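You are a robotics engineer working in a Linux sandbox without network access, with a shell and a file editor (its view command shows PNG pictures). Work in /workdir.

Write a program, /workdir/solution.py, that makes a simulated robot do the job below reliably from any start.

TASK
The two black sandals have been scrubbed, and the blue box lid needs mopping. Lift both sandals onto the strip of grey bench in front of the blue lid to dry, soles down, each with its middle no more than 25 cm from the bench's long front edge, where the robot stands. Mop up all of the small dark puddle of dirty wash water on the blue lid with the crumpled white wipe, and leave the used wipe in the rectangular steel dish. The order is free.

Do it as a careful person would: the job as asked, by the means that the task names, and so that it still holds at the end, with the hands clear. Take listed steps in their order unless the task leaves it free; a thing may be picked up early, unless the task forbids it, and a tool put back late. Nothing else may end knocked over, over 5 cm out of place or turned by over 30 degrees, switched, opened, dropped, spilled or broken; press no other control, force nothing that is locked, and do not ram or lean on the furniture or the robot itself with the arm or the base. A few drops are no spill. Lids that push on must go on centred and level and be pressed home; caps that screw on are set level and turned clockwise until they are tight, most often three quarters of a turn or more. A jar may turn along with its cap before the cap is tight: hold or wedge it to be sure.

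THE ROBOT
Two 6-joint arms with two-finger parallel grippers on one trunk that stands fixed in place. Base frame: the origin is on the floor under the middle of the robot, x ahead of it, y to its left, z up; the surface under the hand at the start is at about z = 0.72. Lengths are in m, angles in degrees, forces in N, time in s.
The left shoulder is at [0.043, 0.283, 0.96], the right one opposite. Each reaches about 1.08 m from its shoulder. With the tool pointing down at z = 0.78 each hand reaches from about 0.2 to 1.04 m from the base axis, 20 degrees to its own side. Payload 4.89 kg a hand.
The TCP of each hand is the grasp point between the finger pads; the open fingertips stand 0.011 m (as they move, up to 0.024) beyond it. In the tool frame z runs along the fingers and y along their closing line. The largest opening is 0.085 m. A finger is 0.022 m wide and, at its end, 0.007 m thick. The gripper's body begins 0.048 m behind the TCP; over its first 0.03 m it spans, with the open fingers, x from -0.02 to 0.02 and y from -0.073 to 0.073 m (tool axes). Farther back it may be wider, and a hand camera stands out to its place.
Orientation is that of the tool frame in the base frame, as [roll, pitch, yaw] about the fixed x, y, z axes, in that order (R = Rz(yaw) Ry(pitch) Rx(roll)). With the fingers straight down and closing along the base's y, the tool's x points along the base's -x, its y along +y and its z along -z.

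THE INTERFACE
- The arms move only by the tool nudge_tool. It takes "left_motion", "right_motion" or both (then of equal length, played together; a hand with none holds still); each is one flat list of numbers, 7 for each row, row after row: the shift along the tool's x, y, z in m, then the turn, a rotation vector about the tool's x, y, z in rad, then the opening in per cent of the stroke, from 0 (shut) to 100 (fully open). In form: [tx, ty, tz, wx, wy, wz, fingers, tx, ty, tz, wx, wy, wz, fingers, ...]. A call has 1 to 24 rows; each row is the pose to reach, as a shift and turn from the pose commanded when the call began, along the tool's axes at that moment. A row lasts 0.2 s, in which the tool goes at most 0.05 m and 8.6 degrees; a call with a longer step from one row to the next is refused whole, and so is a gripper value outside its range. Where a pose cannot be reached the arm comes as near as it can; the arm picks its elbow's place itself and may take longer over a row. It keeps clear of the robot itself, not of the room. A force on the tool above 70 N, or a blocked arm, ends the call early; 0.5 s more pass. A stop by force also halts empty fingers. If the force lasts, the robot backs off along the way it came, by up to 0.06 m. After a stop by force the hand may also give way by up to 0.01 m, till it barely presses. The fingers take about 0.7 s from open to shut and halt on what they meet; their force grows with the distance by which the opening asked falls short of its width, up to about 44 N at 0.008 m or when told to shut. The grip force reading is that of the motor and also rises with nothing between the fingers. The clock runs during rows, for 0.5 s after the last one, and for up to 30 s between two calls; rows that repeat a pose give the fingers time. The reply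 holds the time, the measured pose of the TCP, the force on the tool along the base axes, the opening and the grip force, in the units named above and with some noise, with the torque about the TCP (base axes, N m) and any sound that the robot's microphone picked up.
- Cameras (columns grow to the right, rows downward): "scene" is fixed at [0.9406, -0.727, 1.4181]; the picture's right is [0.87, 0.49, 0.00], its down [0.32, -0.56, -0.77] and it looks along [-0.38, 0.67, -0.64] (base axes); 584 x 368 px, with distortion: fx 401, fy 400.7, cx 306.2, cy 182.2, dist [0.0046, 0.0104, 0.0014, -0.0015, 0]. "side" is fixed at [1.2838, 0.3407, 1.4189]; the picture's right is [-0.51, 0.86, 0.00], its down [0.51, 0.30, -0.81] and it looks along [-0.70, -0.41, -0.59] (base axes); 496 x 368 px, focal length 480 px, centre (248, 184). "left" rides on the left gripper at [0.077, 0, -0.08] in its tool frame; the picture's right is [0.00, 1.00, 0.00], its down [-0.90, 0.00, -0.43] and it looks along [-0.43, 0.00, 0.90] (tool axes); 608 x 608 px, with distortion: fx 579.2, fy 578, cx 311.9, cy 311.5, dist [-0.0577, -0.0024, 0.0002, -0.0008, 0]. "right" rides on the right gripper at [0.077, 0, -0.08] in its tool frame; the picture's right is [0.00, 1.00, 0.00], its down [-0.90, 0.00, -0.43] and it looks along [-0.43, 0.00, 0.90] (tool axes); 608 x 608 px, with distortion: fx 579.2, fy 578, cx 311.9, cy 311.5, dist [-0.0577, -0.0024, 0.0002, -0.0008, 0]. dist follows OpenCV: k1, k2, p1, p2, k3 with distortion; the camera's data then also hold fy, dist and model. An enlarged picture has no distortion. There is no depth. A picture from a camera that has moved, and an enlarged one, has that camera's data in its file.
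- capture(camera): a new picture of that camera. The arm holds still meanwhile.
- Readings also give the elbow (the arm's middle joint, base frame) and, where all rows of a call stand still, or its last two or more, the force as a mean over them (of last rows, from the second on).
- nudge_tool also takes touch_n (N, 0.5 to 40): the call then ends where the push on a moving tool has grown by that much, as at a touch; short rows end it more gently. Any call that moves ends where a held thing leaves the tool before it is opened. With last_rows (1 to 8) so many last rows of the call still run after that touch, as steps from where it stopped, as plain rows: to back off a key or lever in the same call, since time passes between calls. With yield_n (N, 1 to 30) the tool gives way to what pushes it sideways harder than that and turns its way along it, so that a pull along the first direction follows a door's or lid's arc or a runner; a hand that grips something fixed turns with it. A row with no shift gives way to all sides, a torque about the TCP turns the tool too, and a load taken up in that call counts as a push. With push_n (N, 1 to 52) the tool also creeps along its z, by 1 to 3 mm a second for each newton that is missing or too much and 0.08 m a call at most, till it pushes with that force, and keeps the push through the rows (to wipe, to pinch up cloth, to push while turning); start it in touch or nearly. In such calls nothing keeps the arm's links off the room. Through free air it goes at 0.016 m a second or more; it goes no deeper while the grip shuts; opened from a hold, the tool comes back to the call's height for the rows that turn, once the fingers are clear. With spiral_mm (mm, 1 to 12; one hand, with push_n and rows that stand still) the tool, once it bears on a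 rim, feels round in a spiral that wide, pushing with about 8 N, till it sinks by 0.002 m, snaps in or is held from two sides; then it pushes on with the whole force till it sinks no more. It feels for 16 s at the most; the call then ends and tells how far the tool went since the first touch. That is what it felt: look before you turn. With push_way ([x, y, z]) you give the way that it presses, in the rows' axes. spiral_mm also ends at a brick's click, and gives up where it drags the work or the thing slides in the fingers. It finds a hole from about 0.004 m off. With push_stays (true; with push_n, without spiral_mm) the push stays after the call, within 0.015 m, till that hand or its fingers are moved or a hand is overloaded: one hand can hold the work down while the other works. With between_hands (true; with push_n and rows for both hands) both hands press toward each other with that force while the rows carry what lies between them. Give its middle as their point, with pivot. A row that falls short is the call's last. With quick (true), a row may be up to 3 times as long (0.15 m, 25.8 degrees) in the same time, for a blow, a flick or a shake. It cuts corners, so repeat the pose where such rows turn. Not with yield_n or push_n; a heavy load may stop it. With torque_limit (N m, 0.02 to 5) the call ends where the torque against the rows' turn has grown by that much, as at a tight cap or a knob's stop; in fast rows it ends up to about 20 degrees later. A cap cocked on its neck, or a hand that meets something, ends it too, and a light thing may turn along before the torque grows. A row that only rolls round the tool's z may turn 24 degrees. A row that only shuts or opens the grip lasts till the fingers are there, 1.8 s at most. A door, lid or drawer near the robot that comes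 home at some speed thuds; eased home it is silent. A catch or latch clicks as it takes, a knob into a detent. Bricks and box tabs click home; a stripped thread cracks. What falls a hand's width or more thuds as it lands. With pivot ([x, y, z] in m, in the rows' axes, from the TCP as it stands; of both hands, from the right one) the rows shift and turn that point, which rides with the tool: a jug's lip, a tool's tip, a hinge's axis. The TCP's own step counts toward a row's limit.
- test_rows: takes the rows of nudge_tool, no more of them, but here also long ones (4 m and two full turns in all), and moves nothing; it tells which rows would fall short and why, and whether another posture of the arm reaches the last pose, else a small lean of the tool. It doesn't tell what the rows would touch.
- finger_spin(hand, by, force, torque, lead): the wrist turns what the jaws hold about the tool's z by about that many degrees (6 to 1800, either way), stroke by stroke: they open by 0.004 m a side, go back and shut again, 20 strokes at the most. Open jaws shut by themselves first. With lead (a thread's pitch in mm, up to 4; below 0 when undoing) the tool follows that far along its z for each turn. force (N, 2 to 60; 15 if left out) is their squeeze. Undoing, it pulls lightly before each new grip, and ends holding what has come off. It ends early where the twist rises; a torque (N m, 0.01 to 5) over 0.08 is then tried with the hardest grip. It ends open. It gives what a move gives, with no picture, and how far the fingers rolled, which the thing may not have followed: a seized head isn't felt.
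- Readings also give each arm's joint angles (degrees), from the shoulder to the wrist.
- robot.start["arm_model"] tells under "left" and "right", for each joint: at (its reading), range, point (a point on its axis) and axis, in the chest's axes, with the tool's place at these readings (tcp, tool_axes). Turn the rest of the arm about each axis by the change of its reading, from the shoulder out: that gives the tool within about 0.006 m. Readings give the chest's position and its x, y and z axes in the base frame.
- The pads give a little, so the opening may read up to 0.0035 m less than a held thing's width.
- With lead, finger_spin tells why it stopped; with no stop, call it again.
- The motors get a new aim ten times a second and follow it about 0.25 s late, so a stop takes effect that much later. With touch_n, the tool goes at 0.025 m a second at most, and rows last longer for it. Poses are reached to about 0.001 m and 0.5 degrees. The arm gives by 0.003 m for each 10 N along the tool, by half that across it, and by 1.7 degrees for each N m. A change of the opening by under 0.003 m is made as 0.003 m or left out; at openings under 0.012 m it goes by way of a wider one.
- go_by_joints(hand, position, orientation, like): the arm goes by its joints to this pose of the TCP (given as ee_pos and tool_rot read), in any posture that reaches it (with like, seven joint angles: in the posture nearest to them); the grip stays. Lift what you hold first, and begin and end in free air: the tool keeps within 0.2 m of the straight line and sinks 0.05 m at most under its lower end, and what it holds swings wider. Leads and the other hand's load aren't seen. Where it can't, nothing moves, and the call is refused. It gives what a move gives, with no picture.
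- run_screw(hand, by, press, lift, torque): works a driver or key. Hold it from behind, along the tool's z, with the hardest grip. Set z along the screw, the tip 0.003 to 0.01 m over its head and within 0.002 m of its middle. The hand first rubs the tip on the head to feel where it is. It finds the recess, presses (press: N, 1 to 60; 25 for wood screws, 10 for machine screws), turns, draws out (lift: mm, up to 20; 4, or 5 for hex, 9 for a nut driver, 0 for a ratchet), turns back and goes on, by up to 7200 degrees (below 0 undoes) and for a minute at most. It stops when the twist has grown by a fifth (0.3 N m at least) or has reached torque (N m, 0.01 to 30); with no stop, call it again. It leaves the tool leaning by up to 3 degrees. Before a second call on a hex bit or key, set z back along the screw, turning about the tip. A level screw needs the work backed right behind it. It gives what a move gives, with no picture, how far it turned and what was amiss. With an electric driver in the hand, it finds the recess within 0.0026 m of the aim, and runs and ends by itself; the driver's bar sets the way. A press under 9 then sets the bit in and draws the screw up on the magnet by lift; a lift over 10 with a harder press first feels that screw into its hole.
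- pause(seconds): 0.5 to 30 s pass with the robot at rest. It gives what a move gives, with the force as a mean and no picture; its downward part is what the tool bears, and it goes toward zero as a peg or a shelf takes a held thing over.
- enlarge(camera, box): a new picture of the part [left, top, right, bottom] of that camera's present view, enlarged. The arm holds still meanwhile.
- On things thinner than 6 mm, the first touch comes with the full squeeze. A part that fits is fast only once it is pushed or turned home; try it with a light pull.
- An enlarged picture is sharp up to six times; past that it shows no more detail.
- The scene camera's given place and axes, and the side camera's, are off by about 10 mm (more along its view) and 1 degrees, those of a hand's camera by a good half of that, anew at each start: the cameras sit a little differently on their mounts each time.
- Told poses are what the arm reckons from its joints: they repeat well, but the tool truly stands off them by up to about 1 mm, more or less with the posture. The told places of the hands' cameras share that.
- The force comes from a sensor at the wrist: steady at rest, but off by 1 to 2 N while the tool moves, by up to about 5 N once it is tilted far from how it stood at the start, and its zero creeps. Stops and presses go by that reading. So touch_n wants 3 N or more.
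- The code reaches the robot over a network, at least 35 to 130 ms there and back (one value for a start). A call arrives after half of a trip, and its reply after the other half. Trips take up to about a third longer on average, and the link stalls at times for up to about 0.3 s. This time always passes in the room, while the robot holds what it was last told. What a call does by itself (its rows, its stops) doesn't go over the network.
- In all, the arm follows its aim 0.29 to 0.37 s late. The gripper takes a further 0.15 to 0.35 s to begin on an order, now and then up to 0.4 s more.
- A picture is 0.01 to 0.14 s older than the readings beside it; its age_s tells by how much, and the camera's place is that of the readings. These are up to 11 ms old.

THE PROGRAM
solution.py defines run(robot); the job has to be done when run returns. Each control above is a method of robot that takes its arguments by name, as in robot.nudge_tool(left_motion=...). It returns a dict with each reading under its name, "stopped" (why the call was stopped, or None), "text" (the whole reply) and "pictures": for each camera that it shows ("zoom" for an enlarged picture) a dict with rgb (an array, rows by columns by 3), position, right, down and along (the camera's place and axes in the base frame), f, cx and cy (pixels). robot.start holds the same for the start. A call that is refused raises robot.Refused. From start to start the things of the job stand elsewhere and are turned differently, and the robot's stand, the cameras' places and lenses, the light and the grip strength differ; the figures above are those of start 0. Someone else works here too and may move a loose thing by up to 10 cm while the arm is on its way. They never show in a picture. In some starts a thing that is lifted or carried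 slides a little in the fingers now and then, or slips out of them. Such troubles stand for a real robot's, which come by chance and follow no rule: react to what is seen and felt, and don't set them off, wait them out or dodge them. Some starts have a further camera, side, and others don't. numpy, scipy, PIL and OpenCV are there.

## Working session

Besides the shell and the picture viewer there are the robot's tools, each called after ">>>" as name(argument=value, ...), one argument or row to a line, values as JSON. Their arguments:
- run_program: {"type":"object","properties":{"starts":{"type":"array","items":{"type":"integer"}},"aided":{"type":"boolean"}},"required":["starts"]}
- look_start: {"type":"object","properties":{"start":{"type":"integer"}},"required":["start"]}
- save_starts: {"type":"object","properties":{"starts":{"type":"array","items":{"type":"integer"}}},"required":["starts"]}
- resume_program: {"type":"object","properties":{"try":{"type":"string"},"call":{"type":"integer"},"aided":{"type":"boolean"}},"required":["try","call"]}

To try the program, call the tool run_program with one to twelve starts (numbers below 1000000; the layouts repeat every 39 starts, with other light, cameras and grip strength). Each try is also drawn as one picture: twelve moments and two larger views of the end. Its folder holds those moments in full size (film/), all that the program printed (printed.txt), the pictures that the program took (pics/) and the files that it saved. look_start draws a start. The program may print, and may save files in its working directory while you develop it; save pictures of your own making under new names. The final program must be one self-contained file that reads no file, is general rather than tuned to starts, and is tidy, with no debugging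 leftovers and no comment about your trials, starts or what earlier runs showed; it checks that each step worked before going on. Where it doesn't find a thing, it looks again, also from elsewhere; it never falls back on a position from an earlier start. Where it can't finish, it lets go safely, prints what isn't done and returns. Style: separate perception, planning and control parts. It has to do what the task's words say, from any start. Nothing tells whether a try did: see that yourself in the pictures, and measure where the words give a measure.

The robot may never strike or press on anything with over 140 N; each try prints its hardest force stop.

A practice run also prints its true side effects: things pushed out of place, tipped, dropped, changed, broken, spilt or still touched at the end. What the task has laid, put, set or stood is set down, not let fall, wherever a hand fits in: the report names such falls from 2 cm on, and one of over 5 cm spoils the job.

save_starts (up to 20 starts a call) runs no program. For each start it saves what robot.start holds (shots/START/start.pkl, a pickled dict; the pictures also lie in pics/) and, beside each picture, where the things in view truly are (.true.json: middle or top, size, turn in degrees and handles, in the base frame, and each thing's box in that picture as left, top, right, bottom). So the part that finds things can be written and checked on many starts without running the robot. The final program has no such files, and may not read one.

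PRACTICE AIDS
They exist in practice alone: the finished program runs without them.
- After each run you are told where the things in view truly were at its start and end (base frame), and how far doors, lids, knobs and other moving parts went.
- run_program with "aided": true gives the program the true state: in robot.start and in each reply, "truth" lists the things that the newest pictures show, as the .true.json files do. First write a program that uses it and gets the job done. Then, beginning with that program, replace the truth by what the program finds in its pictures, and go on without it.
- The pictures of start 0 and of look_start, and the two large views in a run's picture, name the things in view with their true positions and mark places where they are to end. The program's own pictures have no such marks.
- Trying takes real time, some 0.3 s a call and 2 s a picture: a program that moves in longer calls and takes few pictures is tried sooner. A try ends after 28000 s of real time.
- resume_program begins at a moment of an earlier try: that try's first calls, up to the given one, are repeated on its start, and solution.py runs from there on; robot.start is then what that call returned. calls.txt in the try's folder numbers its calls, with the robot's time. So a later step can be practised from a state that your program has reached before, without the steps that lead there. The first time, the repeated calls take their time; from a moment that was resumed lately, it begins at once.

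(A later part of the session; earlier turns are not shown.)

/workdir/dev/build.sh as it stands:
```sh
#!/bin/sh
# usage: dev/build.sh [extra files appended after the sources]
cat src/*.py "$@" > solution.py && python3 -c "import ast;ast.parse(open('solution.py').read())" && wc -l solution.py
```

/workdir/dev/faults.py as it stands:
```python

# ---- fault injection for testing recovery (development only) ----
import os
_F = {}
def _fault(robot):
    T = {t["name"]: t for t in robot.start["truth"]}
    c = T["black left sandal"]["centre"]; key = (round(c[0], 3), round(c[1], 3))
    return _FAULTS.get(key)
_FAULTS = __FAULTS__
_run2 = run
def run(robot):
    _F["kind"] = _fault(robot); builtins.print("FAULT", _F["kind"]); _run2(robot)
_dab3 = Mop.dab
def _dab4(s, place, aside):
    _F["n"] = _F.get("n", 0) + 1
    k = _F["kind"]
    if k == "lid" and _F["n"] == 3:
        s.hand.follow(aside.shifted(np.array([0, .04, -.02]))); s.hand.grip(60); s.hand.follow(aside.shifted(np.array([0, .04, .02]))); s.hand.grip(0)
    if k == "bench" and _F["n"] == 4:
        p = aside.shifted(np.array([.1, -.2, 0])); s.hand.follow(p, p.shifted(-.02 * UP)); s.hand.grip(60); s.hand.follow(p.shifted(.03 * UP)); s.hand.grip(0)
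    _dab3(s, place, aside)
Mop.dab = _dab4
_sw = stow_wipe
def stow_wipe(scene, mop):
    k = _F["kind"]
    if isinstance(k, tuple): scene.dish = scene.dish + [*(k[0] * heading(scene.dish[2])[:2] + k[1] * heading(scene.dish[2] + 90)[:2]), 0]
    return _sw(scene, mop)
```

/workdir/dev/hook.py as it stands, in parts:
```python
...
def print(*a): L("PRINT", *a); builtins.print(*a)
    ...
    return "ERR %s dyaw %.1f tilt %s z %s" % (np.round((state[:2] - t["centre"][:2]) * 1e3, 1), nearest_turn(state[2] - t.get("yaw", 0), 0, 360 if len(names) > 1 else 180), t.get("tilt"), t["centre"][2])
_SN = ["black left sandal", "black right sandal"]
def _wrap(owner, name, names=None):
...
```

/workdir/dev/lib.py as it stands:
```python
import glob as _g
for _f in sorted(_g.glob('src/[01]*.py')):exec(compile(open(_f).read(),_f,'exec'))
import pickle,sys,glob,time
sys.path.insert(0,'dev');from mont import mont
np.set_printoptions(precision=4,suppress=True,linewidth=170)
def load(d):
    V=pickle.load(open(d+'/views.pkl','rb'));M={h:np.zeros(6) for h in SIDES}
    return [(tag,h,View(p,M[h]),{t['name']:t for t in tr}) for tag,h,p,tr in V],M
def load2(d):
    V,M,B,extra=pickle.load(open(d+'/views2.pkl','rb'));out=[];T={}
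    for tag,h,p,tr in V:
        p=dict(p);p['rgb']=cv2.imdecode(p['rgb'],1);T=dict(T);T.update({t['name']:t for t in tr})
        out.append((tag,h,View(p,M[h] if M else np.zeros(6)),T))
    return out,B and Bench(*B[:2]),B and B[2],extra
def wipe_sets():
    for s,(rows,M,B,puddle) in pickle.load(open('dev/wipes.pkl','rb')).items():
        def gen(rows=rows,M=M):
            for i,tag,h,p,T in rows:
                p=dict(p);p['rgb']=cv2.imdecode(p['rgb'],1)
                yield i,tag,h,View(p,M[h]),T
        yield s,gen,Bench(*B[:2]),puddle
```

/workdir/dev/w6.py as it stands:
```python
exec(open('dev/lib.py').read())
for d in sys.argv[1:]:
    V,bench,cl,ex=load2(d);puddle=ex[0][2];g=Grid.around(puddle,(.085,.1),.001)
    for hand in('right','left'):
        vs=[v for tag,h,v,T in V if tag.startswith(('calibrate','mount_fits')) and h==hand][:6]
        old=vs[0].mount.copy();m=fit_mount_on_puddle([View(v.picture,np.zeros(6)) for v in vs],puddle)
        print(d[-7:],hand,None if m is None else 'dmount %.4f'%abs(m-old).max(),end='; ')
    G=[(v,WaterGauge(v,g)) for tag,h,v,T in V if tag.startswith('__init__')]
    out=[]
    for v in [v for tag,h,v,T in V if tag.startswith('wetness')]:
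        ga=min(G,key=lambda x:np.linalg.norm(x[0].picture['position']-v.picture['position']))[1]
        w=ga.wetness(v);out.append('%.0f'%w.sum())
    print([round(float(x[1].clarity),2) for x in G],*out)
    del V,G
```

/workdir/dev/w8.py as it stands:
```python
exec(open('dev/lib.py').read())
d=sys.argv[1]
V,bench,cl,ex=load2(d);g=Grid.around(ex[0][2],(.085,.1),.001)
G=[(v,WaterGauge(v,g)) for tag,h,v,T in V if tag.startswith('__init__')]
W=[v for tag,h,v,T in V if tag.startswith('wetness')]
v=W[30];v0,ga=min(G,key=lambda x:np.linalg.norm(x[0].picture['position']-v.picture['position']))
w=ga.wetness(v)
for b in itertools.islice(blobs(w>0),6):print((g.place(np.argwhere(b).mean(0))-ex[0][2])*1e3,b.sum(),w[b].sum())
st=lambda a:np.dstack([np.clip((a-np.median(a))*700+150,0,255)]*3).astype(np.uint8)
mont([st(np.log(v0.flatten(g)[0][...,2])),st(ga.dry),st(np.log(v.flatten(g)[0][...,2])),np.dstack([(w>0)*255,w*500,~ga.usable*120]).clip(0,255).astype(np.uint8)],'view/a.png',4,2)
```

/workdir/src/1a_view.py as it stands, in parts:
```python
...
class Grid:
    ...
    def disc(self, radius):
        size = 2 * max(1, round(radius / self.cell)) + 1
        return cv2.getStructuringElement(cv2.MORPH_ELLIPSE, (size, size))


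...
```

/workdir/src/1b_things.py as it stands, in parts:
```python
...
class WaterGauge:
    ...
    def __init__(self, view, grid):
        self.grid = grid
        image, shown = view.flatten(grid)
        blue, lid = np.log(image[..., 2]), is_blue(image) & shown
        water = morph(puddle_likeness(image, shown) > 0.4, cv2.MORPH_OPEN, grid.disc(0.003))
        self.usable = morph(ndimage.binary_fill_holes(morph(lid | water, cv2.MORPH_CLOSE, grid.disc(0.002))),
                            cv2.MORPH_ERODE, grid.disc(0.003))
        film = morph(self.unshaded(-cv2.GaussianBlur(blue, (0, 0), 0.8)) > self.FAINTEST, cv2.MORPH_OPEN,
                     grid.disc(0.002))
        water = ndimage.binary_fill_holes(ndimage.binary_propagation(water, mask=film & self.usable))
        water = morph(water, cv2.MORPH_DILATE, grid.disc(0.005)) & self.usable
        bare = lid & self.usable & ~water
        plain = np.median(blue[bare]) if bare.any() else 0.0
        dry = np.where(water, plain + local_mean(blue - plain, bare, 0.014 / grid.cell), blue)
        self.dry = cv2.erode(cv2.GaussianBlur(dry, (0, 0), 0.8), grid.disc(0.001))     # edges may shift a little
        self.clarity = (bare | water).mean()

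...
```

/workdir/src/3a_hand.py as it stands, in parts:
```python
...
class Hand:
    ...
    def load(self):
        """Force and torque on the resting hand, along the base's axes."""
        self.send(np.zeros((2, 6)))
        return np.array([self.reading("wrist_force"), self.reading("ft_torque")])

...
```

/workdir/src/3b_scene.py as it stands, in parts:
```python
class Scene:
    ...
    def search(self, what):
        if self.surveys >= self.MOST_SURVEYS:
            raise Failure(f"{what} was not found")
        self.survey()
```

View /workdir/view/a.png

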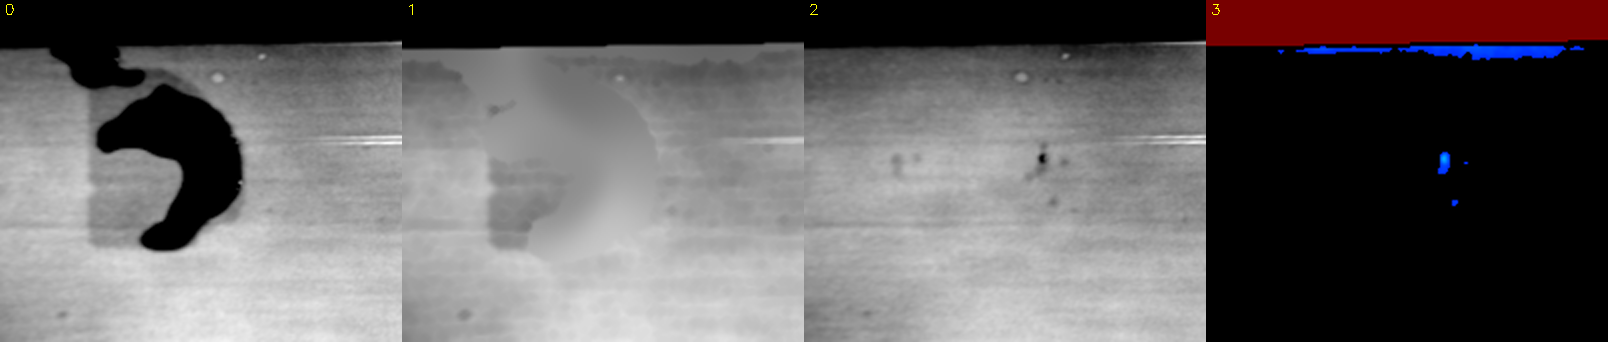

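```bash
cd /workdir; python3 - <<'E'
s=open('src/1b_things.py').read()
old='''                            cv2.MORPH_ERODE, grid.disc(0.003))
'''
assert s.count(old)==1
open('src/1b_things.py','w').write(s.replace(old,'''                            cv2.MORPH_ERODE, grid.disc(0.007))      # the lid's rounded edge is dark of itself
'''))
E
python3 dev/w8.py runs/034_start17; python3 dev/w6.py runs/034_start{17,18,3,9,10,14,21,23,25} runs/033_start{0,19,2,7,8} | sed 's/right.*; \[/[/' | awk '{print $1,$2,$3,$4,$5,"...",$(NF-3),$(NF-2),$(NF-1),$NF}'
```

```text
[-3.9038 18.6923] 52 8.149379
[15.875 23.875] 8 0.74060214
[-4.3333 29.6667] 3 0.25593832
start17 [0.82, 0.85, 0.81] 2956 ... 9 9 9 10
start18 [0.89, 0.89, 0.84] 1821 ... 43 13 3 2
_start3 [0.91, 0.92, 0.86] 1821 ... 8 5 0 1
_start9 [0.91, 0.91, 0.88] 1807 ... 31 5 1 1
start10 [0.9, 0.91, 0.81] 1807 ... 16 7 1 1
start14 [0.89, 0.89, 0.85] 1828 ... 78 18 2 2
start21 [0.9, 0.91, 0.89] 1852 ... 6 4 1 2
start23 [0.92, 0.92, 0.85] 1809 ... 7 10 3 2
start25 [0.89, 0.89, 0.84] 1820 ... 42 5 1 1
_start0 [0.89, 0.89, 0.87] 1814 ... 120 33 1 3
start19 [0.9, 0.91, 0.85] 1786 ... 9 13 0 0
_start2 [0.9, 0.91, 0.83] 1830 ... 45 11 2 1
_start7 [0.9, 0.91, 0.87] 1822 ... 28 10 1 0
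_start8 [0.9, 0.91, 0.86] 1833 ... 30 10 2 1
```

View /workdir/view/a.png

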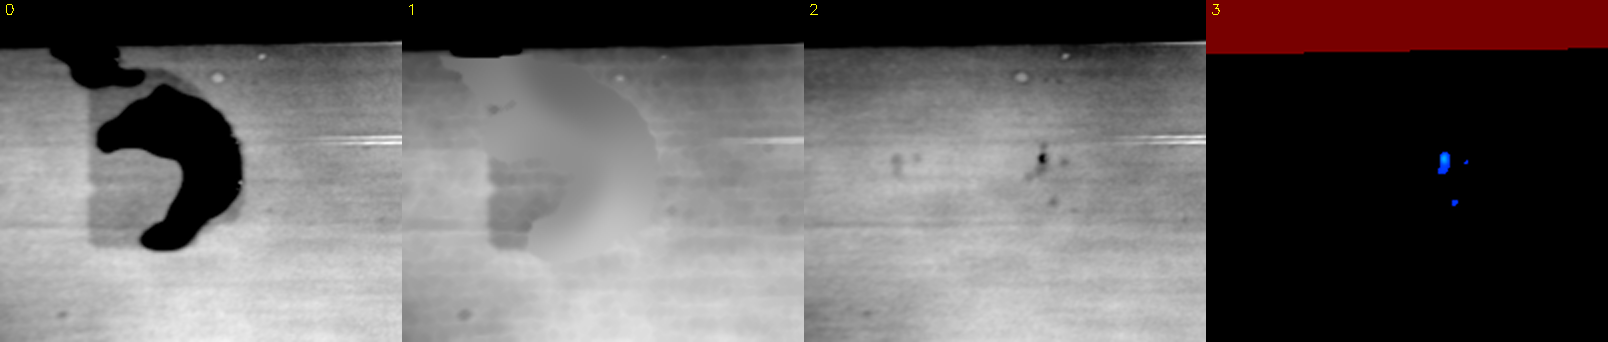

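```bash
cd /workdir; grep -n "_FAULTS =" dev/faults_gen.py; ls shots | head -50 | tr '\n' ' '; python3 - <<'E'
import json,glob
def key(s):
    for f in sorted(glob.glob(f'shots/{s}/**/*.true.json',recursive=True)):
        T=json.load(open(f));T=T if isinstance(T,list) else T.get('things',T)
        for t in T:
            if t['name']=='black left sandal':return (round(t['centre'][0],3),round(t['centre'][1],3))
F={key(4):'lid',key(6):'bench',key(15):(0.0,0.1)}
import re
old=eval(re.search(r'_FAULTS = (.*)',open('dev/faults_gen.py').read()).group(1))
print(old,key(15))
F[key(15)]=old[key(15)]
for s in(12,16,22,2,13):F[key(s)]='sandalcal'
F[key(5)]='bench';F[key(19)]='lid'
src=open('dev/faults.py').read()
if 'sandalcal' not in src:
    src+='''_fp = fit_mount_on_puddle
def fit_mount_on_puddle(*a):
    m = _fp(*a)
    return None if _F["kind"] == "sandalcal" else m
'''
    open('dev/faults.py','w').write(src)
open('dev/faults_gen.py','w').write(src.replace('__FAULTS__',repr(F)));print(F)
E
dev/build.sh dev/hook.py dev/faults_gen.py
```

```text
9:_FAULTS = {(0.893, -0.045): 'lid', (0.89, -0.044): 'bench', (0.945, 0.027): (0, 0.05), (0.899, -0.058): (0.07, 0), (0.873, -0.029): (0, -0.1), (0.944, -0.002): (0.03, 0.03), (0.809, -0.068): 'lid', (0.948, -0.074): (-0.04, 0)}
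0 1 10 11 12 13 14 15 16 17 18 19 2 20 21 22 23 24 25 3 4 5 6 7 8 9 {(0.893, -0.045): 'lid', (0.89, -0.044): 'bench', (0.945, 0.027): (0, 0.05), (0.899, -0.058): (0.07, 0), (0.873, -0.029): (0, -0.1), (0.944, -0.002): (0.03, 0.03), (0.809, -0.068): 'lid', (0.948, -0.074): (-0.04, 0)} (0.873, -0.029)
{(0.893, -0.045): 'lid', (0.89, -0.044): 'bench', (0.873, -0.029): (0, -0.1), (0.93, -0.248): 'sandalcal', (0.907, 0.009): 'sandalcal', (0.925, -0.042): 'sandalcal', (0.948, 0.029): 'sandalcal', (0.841, -0.081): 'sandalcal', (0.906, 0.017): 'bench', (0.906, -0.045): 'lid'}
1746 solution.py
```

>>> run_program(
  starts=[4,6,15,17,12,16,22,41,52,44,58,56],
  aided=true,
)

```text
start 4: the program ran to its end; ended at 519 s after 247 calls; force stops 0; side effects: none; picture: runs/035_start4/film.png
truly, at the start (base frame, m): black right sandal middle [0.716, 0.259, 0.76], turned 136.0 degrees; bench front top [0.378, 0.17, 0.72], turned -90.0 degrees; black left sandal middle [0.893, -0.045, 0.76], turned -166.0 degrees; white wipe middle [0.759, -0.335, 0.731], its own corners [[0.755, -0.255, 0.727], [0.687, -0.4, 0.722], [0.801, -0.433, 0.72], [0.78, -0.261, 0.725]], 61% lying open; steel dish for used swabs middle [0.578, -0.354, 0.729], turned 153.0 degrees; pale blue toothbrush middle [0.72, 0.45, 0.727], turned 0.0 degrees; cotton swab middle [0.868, 0.389, 0.747], turned -74.0 degrees; cotton swab middle [0.865, 0.395, 0.743], turned -99.0 degrees; steel pump dish middle [0.93, 0.242, 0.815], slid to -0.0 (shut 0.0, open 0.006); cotton swab middle [0.867, 0.384, 0.741], turned -66.0 degrees; cotton swab middle [0.87, 0.394, 0.743], turned -99.0 degrees; cotton swab middle [0.871, 0.386, 0.741], turned -66.0 degrees; cotton swab middle [0.876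, 0.397, 0.746], turned -99.0 degrees; cotton swab middle [0.875, 0.39, 0.741], turned -66.0 degrees; cotton swab middle [0.867, 0.399, 0.738], turned -112.0 degrees; cotton swab middle [0.884, 0.389, 0.746], turned -100.0 degrees
truly, at the end (base frame, m): black right sandal middle [0.409, 0.316, 0.76], turned 180.0 degrees; bench front top [0.378, 0.17, 0.72], turned -90.0 degrees; black left sandal middle [0.41, 0.077, 0.76], turned 179.0 degrees; white wipe middle [0.578, -0.353, 0.746], its own corners [[0.608, -0.353, 0.728], [0.574, -0.33, 0.724], [0.534, -0.352, 0.728], [0.591, -0.366, 0.726]], 11% lying open; steel dish for used swabs middle [0.578, -0.354, 0.729], turned 153.0 degrees; yellow hand brush middle [0.44, 0.55, 0.732], turned -90.0 degrees; cream brush cup middle [0.61, -0.57, 0.768], turned -90.0 degrees; yellow tape roll middle [0.38, 0.7, 0.735], turned -90.0 degrees
truly, parts that move: steel pump dish slides from 0 (shut) to 6 (open) mm: -0 at the start, -0 to -0 on the way, -0 at the end
FAULT lid
Trying again: the wipe slipped out of the fingers.
Done: both sandals on the strip.
Done: the puddle mopped up.
Done: the wipe in the dish.

start 6: the program ran to its end; ended at 443 s after 222 calls; force stops 0; side effects: none; picture: runs/035_start6/film.png
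truly, at the start (base frame, m): black right sandal middle [0.716, 0.259, 0.76], turned 136.0 degrees; bench front top [0.378, 0.17, 0.72], turned -90.0 degrees; black left sandal middle [0.89, -0.044, 0.76], turned 163.0 degrees; white wipe middle [0.759, -0.335, 0.731], its own corners [[0.755, -0.255, 0.727], [0.687, -0.4, 0.722], [0.801, -0.433, 0.72], [0.78, -0.261, 0.725]], 61% lying open; steel dish for used swabs middle [0.453, -0.202, 0.729], turned -54.0 degrees; pale blue toothbrush middle [0.72, 0.45, 0.727], turned 0.0 degrees; cotton swab middle [0.868, 0.389, 0.747], turned -74.0 degrees; cotton swab middle [0.865, 0.395, 0.743], turned -99.0 degrees; cotton swab middle [0.867, 0.384, 0.741], turned -66.0 degrees; cotton swab middle [0.87, 0.394, 0.743], turned -99.0 degrees; cotton swab middle [0.871, 0.386, 0.741], turned -66.0 degrees; cotton swab middle [0.876, 0.397, 0.746], turned -99.0 degrees; cotton swab middle [0.867, 0.399, 0.738], turned -112.0 degrees; cotton swab middle [0.875, 0.39, 0.741], turned -66.0 degrees; cotton swab middle [0.871, 0.38, 0.735], turned -51.0 degrees; cotton swab middle [0.881, 0.398, 0.746], turned -99.0 degrees
truly, at the end (base frame, m): black right sandal middle [0.408, 0.318, 0.76], turned -180.0 degrees; bench front top [0.378, 0.17, 0.72], turned -90.0 degrees; black left sandal middle [0.41, 0.097, 0.76], turned 180.0 degrees; white wipe middle [0.455, -0.2, 0.743], its own corners [[0.43, -0.183, 0.729], [0.454, -0.251, 0.746], [0.49, -0.195, 0.735], [0.46, -0.177, 0.729]], 12% lying open; steel dish for used swabs middle [0.453, -0.202, 0.729], turned -54.0 degrees; yellow hand brush middle [0.44, 0.55, 0.732], turned -90.0 degrees; cream brush cup middle [0.61, -0.57, 0.768], turned -90.0 degrees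; yellow tape roll middle [0.38, 0.7, 0.735], turned -90.0 degrees
truly, parts that move: steel pump dish slides from 0 (shut) to 6 (open) mm: -0 at the start, -0 to -0 on the way, -0 at the end
FAULT bench
Trying again: the wipe slipped out of the fingers.
Done: both sandals on the strip.
Done: the puddle mopped up.
Done: the wipe in the dish.

start 15: the program ran to its end; ended at 420 s after 199 calls; force stops 0; side effects: none; picture: runs/035_start15/film.png
truly, at the start (base frame, m): black right sandal middle [0.716, 0.259, 0.76], turned 136.0 degrees; bench front top [0.378, 0.17, 0.72], turned -90.0 degrees; black left sandal middle [0.873, -0.029, 0.76], turned 146.0 degrees; white wipe middle [0.759, -0.335, 0.731], its own corners [[0.755, -0.255, 0.727], [0.687, -0.4, 0.722], [0.801, -0.433, 0.72], [0.78, -0.261, 0.725]], 61% lying open; steel dish for used swabs middle [0.521, -0.441, 0.729], turned 39.0 degrees; steel pump dish middle [0.93, 0.242, 0.815], slid to -0.0 (shut 0.0, open 0.006); steel pump collar middle [0.93, 0.242, 0.768], turned -81.0 degrees; pale blue toothbrush middle [0.72, 0.45, 0.727], turned 0.0 degrees; cotton swab middle [0.868, 0.389, 0.747], turned -74.0 degrees; white bowl middle [0.918, 0.13, 0.75], turned -90.0 degrees; cotton swab middle [0.867, 0.384, 0.741], turned -66.0 degrees; glass pump bottle middle [0.93, 0.242, 0.76], turned -81.0 degrees; cotton swab middle [0.865, 0.395, 0.743], turned -99.0 degrees; cotton swab middle [0.876, 0.397, 0.746], turned -99.0 degrees; cotton swab middle [0.884, 0.389, 0.746], turned -100.0 degrees; clear swab tub middle [0.885, 0.392, 0.755], turned -90.0 degrees
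truly, at the end (base frame, m): black right sandal middle [0.41, 0.32, 0.76], turned -179.0 degrees; bench front top [0.378, 0.17, 0.72], turned -90.0 degrees; black left sandal middle [0.41, 0.101, 0.76], turned 180.0 degrees; white wipe middle [0.522, -0.45, 0.742], its own corners [[0.513, -0.412, 0.738], [0.512, -0.465, 0.729], [0.5, -0.51, 0.733], [0.524, -0.426, 0.724]], 12% lying open; steel dish for used swabs middle [0.521, -0.441, 0.729], turned 39.0 degrees; yellow hand brush middle [0.44, 0.55, 0.732], turned -90.0 degrees; cream brush cup middle [0.61, -0.57, 0.768], turned -90.0 degrees; yellow tape roll middle [0.38, 0.7, 0.735], turned -90.0 degrees
truly, parts that move: steel pump dish slides from 0 (shut) to 6 (open) mm: -0 at the start, -0 to -0 on the way, -0 at the end
FAULT (0, -0.1)
The wipe is not well inside the dish; taking it anew.
Done: both sandals on the strip.
Done: the puddle mopped up.
Done: the wipe in the dish.

start 17: the program ran to its end; ended at 357 s after 180 calls; force stops 0; side effects: none; picture: runs/035_start17/film.png
truly, at the start (base frame, m): black right sandal middle [0.731, 0.323, 0.76], turned -92.0 degrees; bench front top [0.378, 0.22, 0.72], turned -90.0 degrees; black left sandal middle [0.913, -0.038, 0.76], turned 119.0 degrees; white wipe middle [0.759, -0.285, 0.731], its own corners [[0.755, -0.205, 0.727], [0.687, -0.35, 0.722], [0.801, -0.383, 0.72], [0.78, -0.211, 0.725]], 61% lying open; steel dish for used swabs middle [0.507, -0.263, 0.729], turned -48.0 degrees; cream brush cup middle [0.61, -0.52, 0.768], turned -90.0 degrees; steel pump dish middle [0.93, 0.292, 0.815], slid to -0.0 (shut 0.0, open 0.006); pale blue toothbrush middle [0.72, 0.5, 0.727], turned 0.0 degrees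; steel pump collar middle [0.93, 0.292, 0.768], turned -81.0 degrees
truly, at the end (base frame, m): black right sandal middle [0.407, 0.352, 0.76], turned 180.0 degrees; bench front top [0.378, 0.22, 0.72], turned -90.0 degrees; black left sandal middle [0.409, 0.133, 0.76], turned 180.0 degrees; white wipe middle [0.507, -0.256, 0.74], its own corners [[0.464, -0.222, 0.737], [0.523, -0.316, 0.737], [0.578, -0.277, 0.739], [0.483, -0.208, 0.727]], 27% lying open; steel dish for used swabs middle [0.507, -0.263, 0.729], turned -48.0 degrees; yellow hand brush middle [0.44, 0.6, 0.732], turned -90.0 degrees; cream brush cup middle [0.61, -0.52, 0.768], turned -90.0 degrees; yellow tape roll middle [0.38, 0.75, 0.735], turned -90.0 degrees
truly, parts that move: steel pump dish slides from 0 (shut) to 6 (open) mm: -0 at the start, -0 to -0 on the way, -0 at the end
FAULT None
Done: both sandals on the strip.
Done: the puddle mopped up.
Done: the wipe in the dish.

start 12: the program ran to its end; ended at 424 s after 199 calls; force stops 0; side effects: none; picture: runs/035_start12/film.png
truly, at the start (base frame, m): black right sandal middle [0.716, 0.209, 0.76], turned 136.0 degrees; bench front top [0.378, 0.12, 0.72], turned -90.0 degrees; black left sandal middle [0.93, -0.248, 0.76], turned 114.0 degrees; white wipe middle [0.759, -0.385, 0.731], its own corners [[0.755, -0.305, 0.727], [0.687, -0.45, 0.722], [0.801, -0.483, 0.72], [0.78, -0.311, 0.725]], 61% lying open; steel dish for used swabs middle [0.567, -0.507, 0.729], turned 18.0 degrees; cream brush cup middle [0.61, -0.62, 0.768], turned -90.0 degrees; pale blue toothbrush middle [0.72, 0.4, 0.727], turned 0.0 degrees; yellow hand brush middle [0.44, 0.5, 0.732], turned -90.0 degrees
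truly, at the end (base frame, m): black right sandal middle [0.406, 0.263, 0.76], turned -180.0 degrees; bench front top [0.378, 0.12, 0.72], turned -90.0 degrees; black left sandal middle [0.405, 0.046, 0.76], turned 178.0 degrees; white wipe middle [0.571, -0.504, 0.741], its own corners [[0.607, -0.467, 0.736], [0.523, -0.502, 0.726], [0.542, -0.563, 0.743], [0.617, -0.489, 0.733]], 25% lying open; steel dish for used swabs middle [0.567, -0.507, 0.729], turned 18.0 degrees; yellow hand brush middle [0.44, 0.5, 0.732], turned -90.0 degrees; yellow tape roll middle [0.38, 0.65, 0.735], turned -90.0 degrees; cream brush cup middle [0.61, -0.62, 0.768], turned -90.0 degrees
truly, parts that move: steel pump dish slides from 0 (shut) to 6 (open) mm: -0 at the start, -0 to -0 on the way, -0 at the end; black air valve turns from 0 (shut) to 90 (open) degrees: 0 at the start, 0 to 0 on the way, 0 at the end
FAULT sandalcal
Done: both sandals on the strip.
Done: the puddle mopped up.
Done: the wipe in the dish.

start 16: the program ran to its end; ended at 454 s after 210 calls; force stops 0; side effects: none; picture: runs/035_start16/film.png
truly, at the start (base frame, m): black right sandal middle [0.716, 0.309, 0.76], turned 136.0 degrees; bench front top [0.378, 0.22, 0.72], turned -90.0 degrees; black left sandal middle [0.907, 0.009, 0.76], turned 168.0 degrees; white wipe middle [0.759, -0.285, 0.731], its own corners [[0.755, -0.205, 0.727], [0.687, -0.35, 0.722], [0.801, -0.383, 0.72], [0.78, -0.211, 0.725]], 61% lying open; steel dish for used swabs middle [0.396, -0.208, 0.729], turned -133.0 degrees; cream brush cup middle [0.61, -0.52, 0.768], turned -90.0 degrees; pale blue toothbrush middle [0.72, 0.5, 0.727], turned 0.0 degrees; steel pump dish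 middle [0.93, 0.292, 0.815], slid to -0.0 (shut 0.0, open 0.006); green screw cap middle [0.92, -0.56, 0.885], turned -90.0 degrees; steel pump collar middle [0.93, 0.292, 0.768], turned -81.0 degrees; sponge middle [0.75, -0.56, 0.736]; cotton swab middle [0.868, 0.439, 0.747], turned -74.0 degrees; cotton swab middle [0.867, 0.434, 0.741], turned -66.0 degrees; cotton swab middle [0.865, 0.445, 0.743], turned -99.0 degrees; cotton swab middle [0.871, 0.436, 0.741], turned -66.0 degrees; cotton swab middle [0.871, 0.43, 0.735], turned -51.0 degrees
truly, at the end (base frame, m): black right sandal middle [0.408, 0.363, 0.76], turned -180.0 degrees; bench front top [0.378, 0.22, 0.72], turned -90.0 degrees; black left sandal middle [0.409, 0.205, 0.76], turned 179.0 degrees; white wipe middle [0.4, -0.208, 0.74], its own corners [[0.416, -0.16, 0.736], [0.351, -0.223, 0.737], [0.388, -0.274, 0.725], [0.434, -0.175, 0.729]], 25% lying open; steel dish for used swabs middle [0.396, -0.208, 0.729], turned -133.0 degrees; yellow hand brush middle [0.44, 0.6, 0.732], turned -90.0 degrees; cream brush cup middle [0.61, -0.52, 0.768], turned -90.0 degrees; yellow tape roll middle [0.38, 0.75, 0.735], turned -90.0 degrees
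truly, parts that move: steel pump dish slides from 0 (shut) to 6 (open) mm: -0 at the start, -0 to -0 on the way, -0 at the end
FAULT sandalcal
Done: both sandals on the strip.
Done: the puddle mopped up.
Done: the wipe in the dish.

start 22: the program ran to its end; ended at 455 s after 209 calls; force stops 0; side effects: none; picture: runs/035_start22/film.png
truly, at the start (base frame, m): black right sandal middle [0.766, 0.259, 0.76], turned 136.0 degrees; bench front top [0.428, 0.17, 0.72], turned -90.0 degrees; black left sandal middle [0.925, -0.042, 0.76], turned -170.0 degrees; white wipe middle [0.809, -0.335, 0.731], its own corners [[0.805, -0.255, 0.727], [0.737, -0.4, 0.722], [0.851, -0.433, 0.72], [0.83, -0.261, 0.725]], 61% lying open; steel dish for used swabs middle [0.515, -0.34, 0.729], turned -58.0 degrees; pale blue toothbrush middle [0.77, 0.45, 0.727], turned 0.0 degrees; cotton swab middle [0.918, 0.389, 0.747], turned -74.0 degrees; cotton swab middle [0.915, 0.395, 0.743], turned -99.0 degrees; cotton swab middle [0.917, 0.384, 0.741], turned -66.0 degrees; cotton swab middle [0.92, 0.394, 0.743], turned -99.0 degrees; cotton swab middle [0.921, 0.386, 0.741], turned -66.0 degrees; cotton swab middle [0.926, 0.397, 0.746], turned -99.0 degrees; cotton swab middle [0.917, 0.399, 0.738], turned -112.0 degrees; cotton swab middle [0.925, 0.39, 0.741], turned -66.0 degrees; cotton swab middle [0.931, 0.398, 0.746], turned -99.0 degrees; cotton swab middle [0.922, 0.399, 0.738], turned -112.0 degrees
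truly, at the end (base frame, m): black right sandal middle [0.46, 0.316, 0.76], turned -180.0 degrees; bench front top [0.428, 0.17, 0.72], turned -90.0 degrees; black left sandal middle [0.46, 0.076, 0.76], turned 180.0 degrees; white wipe middle [0.515, -0.335, 0.739], its own corners [[0.482, -0.293, 0.736], [0.519, -0.388, 0.731], [0.578, -0.358, 0.742], [0.503, -0.283, 0.729]], 26% lying open; steel dish for used swabs middle [0.515, -0.34, 0.729], turned -58.0 degrees; yellow hand brush middle [0.49, 0.55, 0.732], turned -90.0 degrees; yellow tape roll middle [0.43, 0.7, 0.735], turned -90.0 degrees; cream brush cup middle [0.66, -0.57, 0.768], turned -90.0 degrees
truly, parts that move: steel pump dish slides from 0 (shut) to 6 (open) mm: -0 at the start, -0 to -0 on the way, -0 at the end
FAULT sandalcal
Done: both sandals on the strip.
Done: the puddle mopped up.
Done: the wipe in the dish.

start 41: the program ran to its end; ended at 463 s after 213 calls; force stops 0; side effects: none; picture: runs/035_start41/film.png
truly, at the start (base frame, m): black right sandal middle [0.766, 0.309, 0.76], turned 136.0 degrees; bench front top [0.428, 0.22, 0.72], turned -90.0 degrees; black left sandal middle [0.948, 0.029, 0.76], turned -162.0 degrees; white wipe middle [0.809, -0.285, 0.731], its own corners [[0.805, -0.205, 0.727], [0.737, -0.35, 0.722], [0.851, -0.383, 0.72], [0.83, -0.211, 0.725]], 61% lying open; steel dish for used swabs middle [0.559, -0.404, 0.729], turned -22.0 degrees; pale blue toothbrush middle [0.77, 0.5, 0.727], turned 0.0 degrees; cotton swab middle [0.918, 0.439, 0.747], turned -74.0 degrees; yellow hand brush middle [0.49, 0.6, 0.732], turned -90.0 degrees; cotton swab middle [0.915, 0.445, 0.743], turned -99.0 degrees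; steel pump dish middle [0.98, 0.292, 0.815], slid to -0.0 (shut 0.0, open 0.006); cotton swab middle [0.917, 0.434, 0.741], turned -66.0 degrees; cotton swab middle [0.92, 0.444, 0.743], turned -99.0 degrees; cotton swab middle [0.921, 0.436, 0.741], turned -66.0 degrees; cotton swab middle [0.926, 0.447, 0.746], turned -99.0 degrees; cotton swab middle [0.917, 0.449, 0.738], turned -112.0 degrees; cotton swab middle [0.925, 0.44, 0.741], turned -66.0 degrees
truly, at the end (base frame, m): black right sandal middle [0.46, 0.364, 0.76], turned 180.0 degrees; bench front top [0.428, 0.22, 0.72], turned -90.0 degrees; black left sandal middle [0.497, 0.028, 0.76], turned -180.0 degrees; white wipe middle [0.555, -0.397, 0.74], its own corners [[0.503, -0.382, 0.737], [0.594, -0.445, 0.743], [0.625, -0.376, 0.746], [0.518, -0.362, 0.726]], 26% lying open; steel dish for used swabs middle [0.559, -0.404, 0.729], turned -22.0 degrees; yellow hand brush middle [0.49, 0.6, 0.732], turned -90.0 degrees; yellow tape roll middle [0.43, 0.75, 0.735], turned -90.0 degrees; cream brush cup middle [0.66, -0.52, 0.768], turned -90.0 degrees
truly, parts that move: steel pump dish slides from 0 (shut) to 6 (open) mm: -0 at the start, -0 to -0 on the way, -0 at the end
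FAULT sandalcal
The sandal caught or slipped on the way; taking it anew.
Done: both sandals on the strip.
Done: the puddle mopped up.
Done: the wipe in the dish.

start 52: the program ran to its end; ended at 464 s after 212 calls; force stops 0; side effects: none; picture: runs/035_start52/film.png
truly, at the start (base frame, m): black right sandal middle [0.716, 0.209, 0.76], turned 136.0 degrees; bench front top [0.378, 0.12, 0.72], turned -90.0 degrees; black left sandal middle [0.841, -0.081, 0.76], turned -155.0 degrees; white wipe middle [0.759, -0.385, 0.731], its own corners [[0.755, -0.305, 0.727], [0.687, -0.45, 0.722], [0.801, -0.483, 0.72], [0.78, -0.311, 0.725]], 61% lying open; steel dish for used swabs middle [0.552, -0.455, 0.729], turned 12.0 degrees; cream brush cup middle [0.61, -0.62, 0.768], turned -90.0 degrees; pale blue toothbrush middle [0.72, 0.4, 0.727], turned 0.0 degrees; yellow hand brush middle [0.44, 0.5, 0.732], turned -90.0 degrees; steel pump dish middle [0.93, 0.192, 0.815], slid to -0.0 (shut 0.0, open 0.006)
truly, at the end (base frame, m): black right sandal middle [0.405, 0.263, 0.76], turned -180.0 degrees; bench front top [0.378, 0.12, 0.72], turned -90.0 degrees; black left sandal middle [0.404, 0.044, 0.76], turned 180.0 degrees; white wipe middle [0.561, -0.459, 0.741], its own corners [[0.608, -0.426, 0.737], [0.496, -0.452, 0.75], [0.501, -0.508, 0.739], [0.613, -0.449, 0.733]], 28% lying open; steel dish for used swabs middle [0.552, -0.455, 0.729], turned 12.0 degrees; yellow hand brush middle [0.44, 0.5, 0.732], turned -90.0 degrees; yellow tape roll middle [0.38, 0.65, 0.735], turned -90.0 degrees; cream brush cup middle [0.61, -0.62, 0.768], turned -90.0 degrees
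truly, parts that move: steel pump dish slides from 0 (shut) to 6 (open) mm: -0 at the start, -0 to -0 on the way, -0 at the end
FAULT sandalcal
Done: both sandals on the strip.
Done: the puddle mopped up.
Done: the wipe in the dish.

start 44: the program ran to its end; ended at 448 s after 220 calls; force stops 0; side effects: none; picture: runs/035_start44/film.png
truly, at the start (base frame, m): black right sandal middle [0.716, 0.309, 0.76], turned 136.0 degrees; bench front top [0.378, 0.22, 0.72], turned -90.0 degrees; black left sandal middle [0.906, 0.017, 0.76], turned -25.0 degrees; white wipe middle [0.759, -0.285, 0.731], its own corners [[0.755, -0.205, 0.727], [0.687, -0.35, 0.722], [0.801, -0.383, 0.72], [0.78, -0.211, 0.725]], 61% lying open; steel dish for used swabs middle [0.383, -0.106, 0.729], turned -6.0 degrees; pale blue toothbrush middle [0.72, 0.5, 0.727], turned 0.0 degrees; cotton swab middle [0.868, 0.439, 0.747], turned -74.0 degrees; cotton swab middle [0.865, 0.445, 0.743], turned -99.0 degrees; cotton swab middle [0.87, 0.444, 0.743], turned -99.0 degrees; cotton swab middle [0.867, 0.434, 0.741], turned -66.0 degrees; cotton swab middle [0.876, 0.447, 0.746], turned -99.0 degrees; cotton swab middle [0.871, 0.436, 0.741], turned -66.0 degrees; cotton swab middle [0.867, 0.449, 0.738], turned -112.0 degrees; cotton swab middle [0.875, 0.44, 0.741], turned -66.0 degrees; cotton swab middle [0.881, 0.448, 0.746], turned -99.0 degrees; cotton swab middle [0.887, 0.446, 0.749], turned -68.0 degrees
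truly, at the end (base frame, m): black right sandal middle [0.41, 0.37, 0.76], turned 180.0 degrees; bench front top [0.378, 0.22, 0.72], turned -90.0 degrees; black left sandal middle [0.413, 0.167, 0.76], turned 0.0 degrees; white wipe middle [0.387, -0.099, 0.745], its own corners [[0.366, -0.084, 0.728], [0.387, -0.149, 0.748], [0.407, -0.11, 0.724], [0.386, -0.066, 0.732]], 11% lying open; steel dish for used swabs middle [0.383, -0.106, 0.729], turned -6.0 degrees; yellow hand brush middle [0.44, 0.6, 0.732], turned -90.0 degrees; cream brush cup middle [0.61, -0.52, 0.768], turned -90.0 degrees; yellow tape roll middle [0.38, 0.75, 0.735], turned -90.0 degrees
truly, parts that move: steel pump dish slides from 0 (shut) to 6 (open) mm: -0 at the start, -0 to -0 on the way, -0 at the end
FAULT bench
Trying again: the wipe slipped out of the fingers.
Done: both sandals on the strip.
Done: the puddle mopped up.
Done: the wipe in the dish.

start 58: the program ran to its end; ended at 439 s after 216 calls; force stops 0; side effects: none; picture: runs/035_start58/film.png
truly, at the start (base frame, m): black right sandal middle [0.716, 0.259, 0.76], turned 136.0 degrees; bench front top [0.378, 0.17, 0.72], turned -90.0 degrees; black left sandal middle [0.906, -0.045, 0.76], turned 166.0 degrees; white wipe middle [0.759, -0.335, 0.731], its own corners [[0.755, -0.255, 0.727], [0.687, -0.4, 0.722], [0.801, -0.433, 0.72], [0.78, -0.261, 0.725]], 61% lying open; steel dish for used swabs middle [0.462, -0.067, 0.729], turned -14.0 degrees; pale blue toothbrush middle [0.72, 0.45, 0.727], turned 0.0 degrees; yellow hand brush middle [0.44, 0.55, 0.732], turned -90.0 degrees
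truly, at the end (base frame, m): black right sandal middle [0.411, 0.321, 0.76], turned 180.0 degrees; bench front top [0.378, 0.17, 0.72], turned -90.0 degrees; black left sandal middle [0.411, 0.101, 0.76], turned 180.0 degrees; white wipe middle [0.468, -0.063, 0.742], its own corners [[0.5, -0.068, 0.736], [0.419, -0.038, 0.739], [0.443, -0.103, 0.735], [0.489, -0.082, 0.726]], 14% lying open; steel dish for used swabs middle [0.462, -0.067, 0.729], turned -14.0 degrees; yellow hand brush middle [0.44, 0.55, 0.732], turned -90.0 degrees; cream brush cup middle [0.61, -0.57, 0.768], turned -90.0 degrees; yellow tape roll middle [0.38, 0.7, 0.735], turned -90.0 degrees
truly, parts that move: steel pump dish slides from 0 (shut) to 6 (open) mm: -0 at the start, -0 to -0 on the way, -0 at the end
FAULT lid
Trying again: the wipe slipped out of the fingers.
Done: both sandals on the strip.
Done: the puddle mopped up.
Done: the wipe in the dish.

start 56: the program ran to its end; ended at 433 s after 214 calls; force stops 0; side effects: none; picture: runs/035_start56/film.png
truly, at the start (base frame, m): black right sandal middle [0.731, 0.323, 0.76], turned -92.0 degrees; bench front top [0.378, 0.22, 0.72], turned -90.0 degrees; black left sandal middle [0.913, -0.038, 0.76], turned 119.0 degrees; white wipe middle [0.759, -0.285, 0.731], its own corners [[0.755, -0.205, 0.727], [0.687, -0.35, 0.722], [0.801, -0.383, 0.72], [0.78, -0.211, 0.725]], 61% lying open; steel dish for used swabs middle [0.507, -0.263, 0.729], turned -48.0 degrees; pale blue toothbrush middle [0.72, 0.5, 0.727], turned 0.0 degrees; steel pump dish middle [0.93, 0.292, 0.815], slid to -0.0 (shut 0.0, open 0.006); cotton swab middle [0.868, 0.439, 0.747], turned -74.0 degrees; cotton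 swab middle [0.867, 0.434, 0.741], turned -66.0 degrees; cotton swab middle [0.865, 0.445, 0.743], turned -99.0 degrees; steel pump collar middle [0.93, 0.292, 0.768], turned -81.0 degrees; cotton swab middle [0.87, 0.444, 0.743], turned -99.0 degrees; cotton swab middle [0.871, 0.436, 0.741], turned -66.0 degrees; cotton swab middle [0.871, 0.43, 0.735], turned -51.0 degrees; yellow hand brush middle [0.44, 0.6, 0.732], turned -90.0 degrees; cotton swab middle [0.867, 0.449, 0.738], turned -112.0 degrees
truly, at the end (base frame, m): black right sandal middle [0.44, 0.333, 0.76], turned 180.0 degrees; bench front top [0.378, 0.22, 0.72], turned -90.0 degrees; black left sandal middle [0.407, 0.168, 0.76], turned 180.0 degrees; white wipe middle [0.507, -0.256, 0.74], its own corners [[0.465, -0.22, 0.737], [0.528, -0.305, 0.73], [0.576, -0.28, 0.732], [0.483, -0.207, 0.728]], 27% lying open; steel dish for used swabs middle [0.507, -0.263, 0.729], turned -48.0 degrees; yellow hand brush middle [0.44, 0.6, 0.732], turned -90.0 degrees; cream brush cup middle [0.61, -0.52, 0.768], turned -90.0 degrees; yellow tape roll middle [0.38, 0.75, 0.735], turned -90.0 degrees
truly, parts that move: steel pump dish slides from 0 (shut) to 6 (open) mm: -0 at the start, -0 to -0 on the way, -0 at the end
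FAULT None
The sandal caught or slipped on the way; taking it anew.
The sandal caught or slipped on the way; taking it anew.
Trying again: the sandal is no longer where it was seen.
Done: both sandals on the strip.
Done: the puddle mopped up.
Done: the wipe in the dish.
```

```bash
cd /workdir; cat dev/v14.py; for s in 12 16 22 41 52 17 56; do echo "== $s"; grep -E "fit_mount|inspect_sandal" runs/035_start$s/log.txt | sed -E 's/cpu.*//; s/inspect_sandal \[[^]]*\]/S/; s/ +/ /g; s/tilt.*//' | tr '\n' '|' | cut -c1-900; echo; done; for d in runs/035_start*; do echo -n "$d: "; grep -E " wet " $d/log.txt | awk '{printf "%s ", $3}'; echo; done
```

```text
exec(open('dev/lib.py').read())
ims=[];lab=[]
for d in sys.argv[1:]:
    V,bench,cl,ex=load2(d)
    v=[x for x in V if x[0].startswith('look/close_views/inspect_dish')][-1][2];t=V[-1][3]['steel dish for used swabs']
    ims.append(v.flatten(Grid.around(t['centre'],.1,.0008),.018)[0][...,::-1].clip(0,255).astype(np.uint8));lab.append(d[-7:])
    v=[x for x in V if 'wetness' in x[0]][-1][2]
    ims.append(v.flatten(Grid.around(ex[0][2],.1,.0008))[0][...,::-1].clip(0,255).astype(np.uint8));lab.append('')
mont(ims,'view/a.png',6,1,lab)
== 12
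 48.3 fit_mount_on_puddle [-0.0036 0.001 -0.0036 0.0091 0.0106 -0.0163] | 78.9 fit_mount_on_sandal [-0.0033 -0.0007 0.0006 0.0049 0.0108 -0.0004] | 103.5 fit_mount_on_puddle [ 0.0008 -0.0011 0.0035 0.002 -0.0027 -0.005 ] | 129.8 fit_mount_on_sandal [-0.0001 -0.003 -0.002 -0.0021 0.0003 0. ] | 149.4 S ERR [2.4 0.4] dyaw -0.4 | 190.3 S ERR [1.2 0.6] dyaw -0.6 | 198.1 S ERR [ 1.5 -0.3] dyaw -1.3 | 255.5 S ERR [2.2 1.7] dyaw -0.3 | 416.1 S ERR [2. 0.1] dyaw -0.7 | 419.3 S ERR [2.1 1.7] dyaw -0.2 |

== 16
 48.8 fit_mount_on_puddle [ 0.0017 -0.0021 -0.0055 -0.0051 -0.0045 0.0038] | 82.4 fit_mount_on_sandal [ 0.004 0.0027 0.0023 0.0067 -0.0093 0.0013] | 109.6 fit_mount_on_puddle [-0.0018 0.005 0.0004 -0.0105 -0.0018 -0.0006] | 135.2 fit_mount_on_sandal [-0.0022 0.0061 0.0001 -0.0081 -0.0006 0.0002] | 153.2 S ERR [ 0. -0.8] dyaw -0.6 | 195.0 S ERR [ 0. -1.] dyaw 0.2 | 200.1 S ERR [-0.2 -0.3] dyaw -0.4 | 246.8 S ERR [-0.3 -0.7] dyaw -0.3 | 248.8 S ERR [-0.5 -0.7] dyaw -0.3 | 295.8 S ERR [-0.5 -0.5] dyaw 0.2 | 446.6 S ERR [ 0. -1.4] dyaw 0.2 | 449.8 S ERR [ 0.4 -0.6] dyaw 0.2 |

== 22
 49.1 fit_mount_on_puddle [-0. 0.002 0.0019 0.0111 0.0039 0.0071] | 80.3 fit_mount_on_sandal [-0.0001 -0.001 0.004 0.0057 0.004 0. ] | 106.8 fit_mount_on_puddle [-0.0035 -0.0007 -0.0012 -0.0029 -0.0025 -0.0201] | 132.9 fit_mount_on_sandal [-0.0033 0.0007 0.0003 0.0011 -0.0035 0.0002] | 149.9 S ERR [0.6 1. ] dyaw -1.0 | 190.7 S ERR [ 0.6 -0.1] dyaw -0.2 | 198.9 S ERR [-0.7 1.5] dyaw -0.1 | 229.9 S ERR [0.3 2.1] dyaw -0.5 | 231.5 S ERR [0.1 1.8] dyaw -0.5 | 286.6 S ERR [1.1 0.3] dyaw -1.3 | 445.8 S ERR [ 0.5 -0.4] dyaw -0.2 | 449.4 S ERR [0.9 0.2] dyaw -1.3 |

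== 41
 47.4 fit_mount_on_puddle [-0.0024 -0.002 -0.0127 -0.0012 0.0036 -0.0046] | 88.8 fit_mount_on_sandal [-0.0038 -0.0036 0.0017 -0.0026 0.0086 0.0004] | 115.3 fit_mount_on_puddle [ 0.0013 -0.0056 0.0071 0.004 -0.0036 -0.0054] | 141.2 fit_mount_on_sandal [ 0.0003 -0.0047 0.0001 0.006 -0.0013 0. ] | 159.2 S ERR [1.3 0.9] dyaw -0.4 | 200.9 S ERR [1.5 0.4] dyaw -0.7 | 206.3 S ERR [ 1.8 -0.3] dyaw 0.3 | 240.2 S ERR [-2. -0.8] dyaw -0.3 | 243.9 S ERR [-2.2 -0.3] dyaw -1.0 | 285.0 S ERR [ 1.7 -2.3] dyaw 0.9 | 452.8 S ERR [1.8 0.5] dyaw -0.7 | 457.2 S ERR [-2.2 -0.7] dyaw -0.5 |

== 52
 47.7 fit_mount_on_puddle [ 0.0028 0.0014 0.0105 0.0024 0.0107 -0.0119] | 77.5 fit_mount_on_sandal [ 0.0007 0.0024 0.0023 0.0039 0.0104 -0.0002] | 103.7 fit_mount_on_puddle [-0.002 -0.0012 0.0069 -0.0064 0.004 -0.0075] | 130.5 fit_mount_on_sandal [-0.0007 0.0006 -0.0005 -0.0024 0.0008 -0.0003] | 147.4 S ERR [1.3 0.7] dyaw -0.5 | 193.9 S ERR [2.5 1.4] dyaw -0.7 | 201.2 S ERR [-0.7 2.2] dyaw -0.3 | 244.5 S ERR [2.8 1.5] dyaw -1.3 | 246.2 S ERR [2.4 1.5] dyaw -1.3 | 301.0 S ERR [2.9 1.9] dyaw -0.6 | 455.4 S ERR [2.9 1.5] dyaw -0.6 | 458.7 S ERR [2.7 2. ] dyaw -0.7 |

== 17
 44.8 fit_mount_on_puddle [-0.0044 -0.0017 0.0015 -0.0014 0.0005 0.0026] | 65.9 fit_mount_on_puddle [-0.0046 -0.0079 -0.0042 0.0042 -0.0065 0.0042] | 80.2 S ERR [1.2 1.5] dyaw 0.2 | 115.3 S ERR [ 1.3 -0.5] dyaw -0.1 | 122.4 S ERR [-0.3 0.9] dyaw -0.4 | 153.4 S ERR [-0.2 1.3] dyaw -0.8 | 155.0 S ERR [-0.3 1.3] dyaw -0.7 | 207.7 S ERR [ 1.2 -0.2] dyaw -0.5 | 349.8 S ERR [ 0.7 -0.7] dyaw 0.0 | 353.3 S ERR [0.9 0.1] dyaw -0.5 |

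== 56
 45.8 fit_mount_on_puddle [-0.0005 -0.0051 0.0074 -0.0015 0.0036 0.0076] | 67.7 fit_mount_on_puddle [ 0.0047 0.0073 0.003 -0.0056 0.008 0.0126] | 80.9 S ERR [1.2 0.5] dyaw 0.5 | 85.9 S ERR [0.6 0.2] dyaw 0.5 | 119.0 S ERR [ 0.7 -0.9] dyaw -0.1 | 125.8 S ERR [0.8 1.8] dyaw 0.2 | 158.6 S ERR [0.8 1.1] dyaw 0.4 | 160.2 S ERR [0.8 0.9] dyaw 0.4 | 214.8 S ERR [ 1.1 -0.1] dyaw -0.0 | 216.7 S ERR [0.6 0.2] dyaw -0.1 | 221.9 S ERR [0.4 0.1] dyaw -0.3 | 229.2 S ERR [1. 1.5] dyaw -0.2 | 275.4 S ERR [-0.3 -0.1] dyaw -0.3 | 425.5 S ERR [ 1.2 -1.4] dyaw -0.0 | 428.4 S ERR [ 1.4 -1.1] dyaw -0.2 |

runs/035_start12: 1923 1631 1091 1021 906 828 773 590 212 121 13 10 2 2 
runs/035_start15: 1838 1369 1231 1068 673 458 291 192 108 17 0 0 
runs/035_start16: 1822 1277 1003 662 488 429 184 72 45 28 4 0 0 
runs/035_start17: 1821 1364 1018 809 738 643 351 188 78 66 0 1 
runs/035_start22: 1777 1240 1038 821 520 362 122 63 22 3 1 1 
runs/035_start4: 1824 1225 1001 928 538 433 394 318 211 178 129 82 49 34 24 19 15 15 11 7 2 2 
runs/035_start41: 1904 1386 1010 788 561 282 162 95 28 7 4 0 0 
runs/035_start44: 1806 1307 968 939 901 703 454 393 299 203 128 79 47 13 16 12 10 6 0 0 
runs/035_start52: 1898 1326 891 626 518 494 257 34 11 5 2 1 
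runs/035_start56: 1805 1329 1027 720 612 365 238 101 50 9 2 1 
runs/035_start58: 1840 1554 1239 1149 602 349 222 98 43 19 14 9 7 3 2 
runs/035_start6: 1845 1349 990 873 855 509 389 193 144 72 44 35 21 6 2 1 
```

```bash
cd /workdir; python3 dev/v14.py runs/035_start*
```

```text
Traceback (most recent call last):
  File "/workdir/dev/v14.py", line 5, in <module>
    v=[x for x in V if x[0].startswith('look/close_views/inspect_dish')][-1][2];t=V[-1][3]['steel dish for used swabs']
      ~~~~~~~~~~~~~~~~~~~~~~~~~~~~~~~~~~~~~~~~~~~~~~~~~~~~~~~~~~~~~~~~~~^^^^
IndexError: list index out of range
```

```bash
cd /workdir; sed -i "s#x\[0\].startswith('look/close_views/inspect_dish')#'inspect_dish' in x[0]#" dev/v14.py; python3 dev/v14.py runs/035_start*
```

```text
(no output)
```

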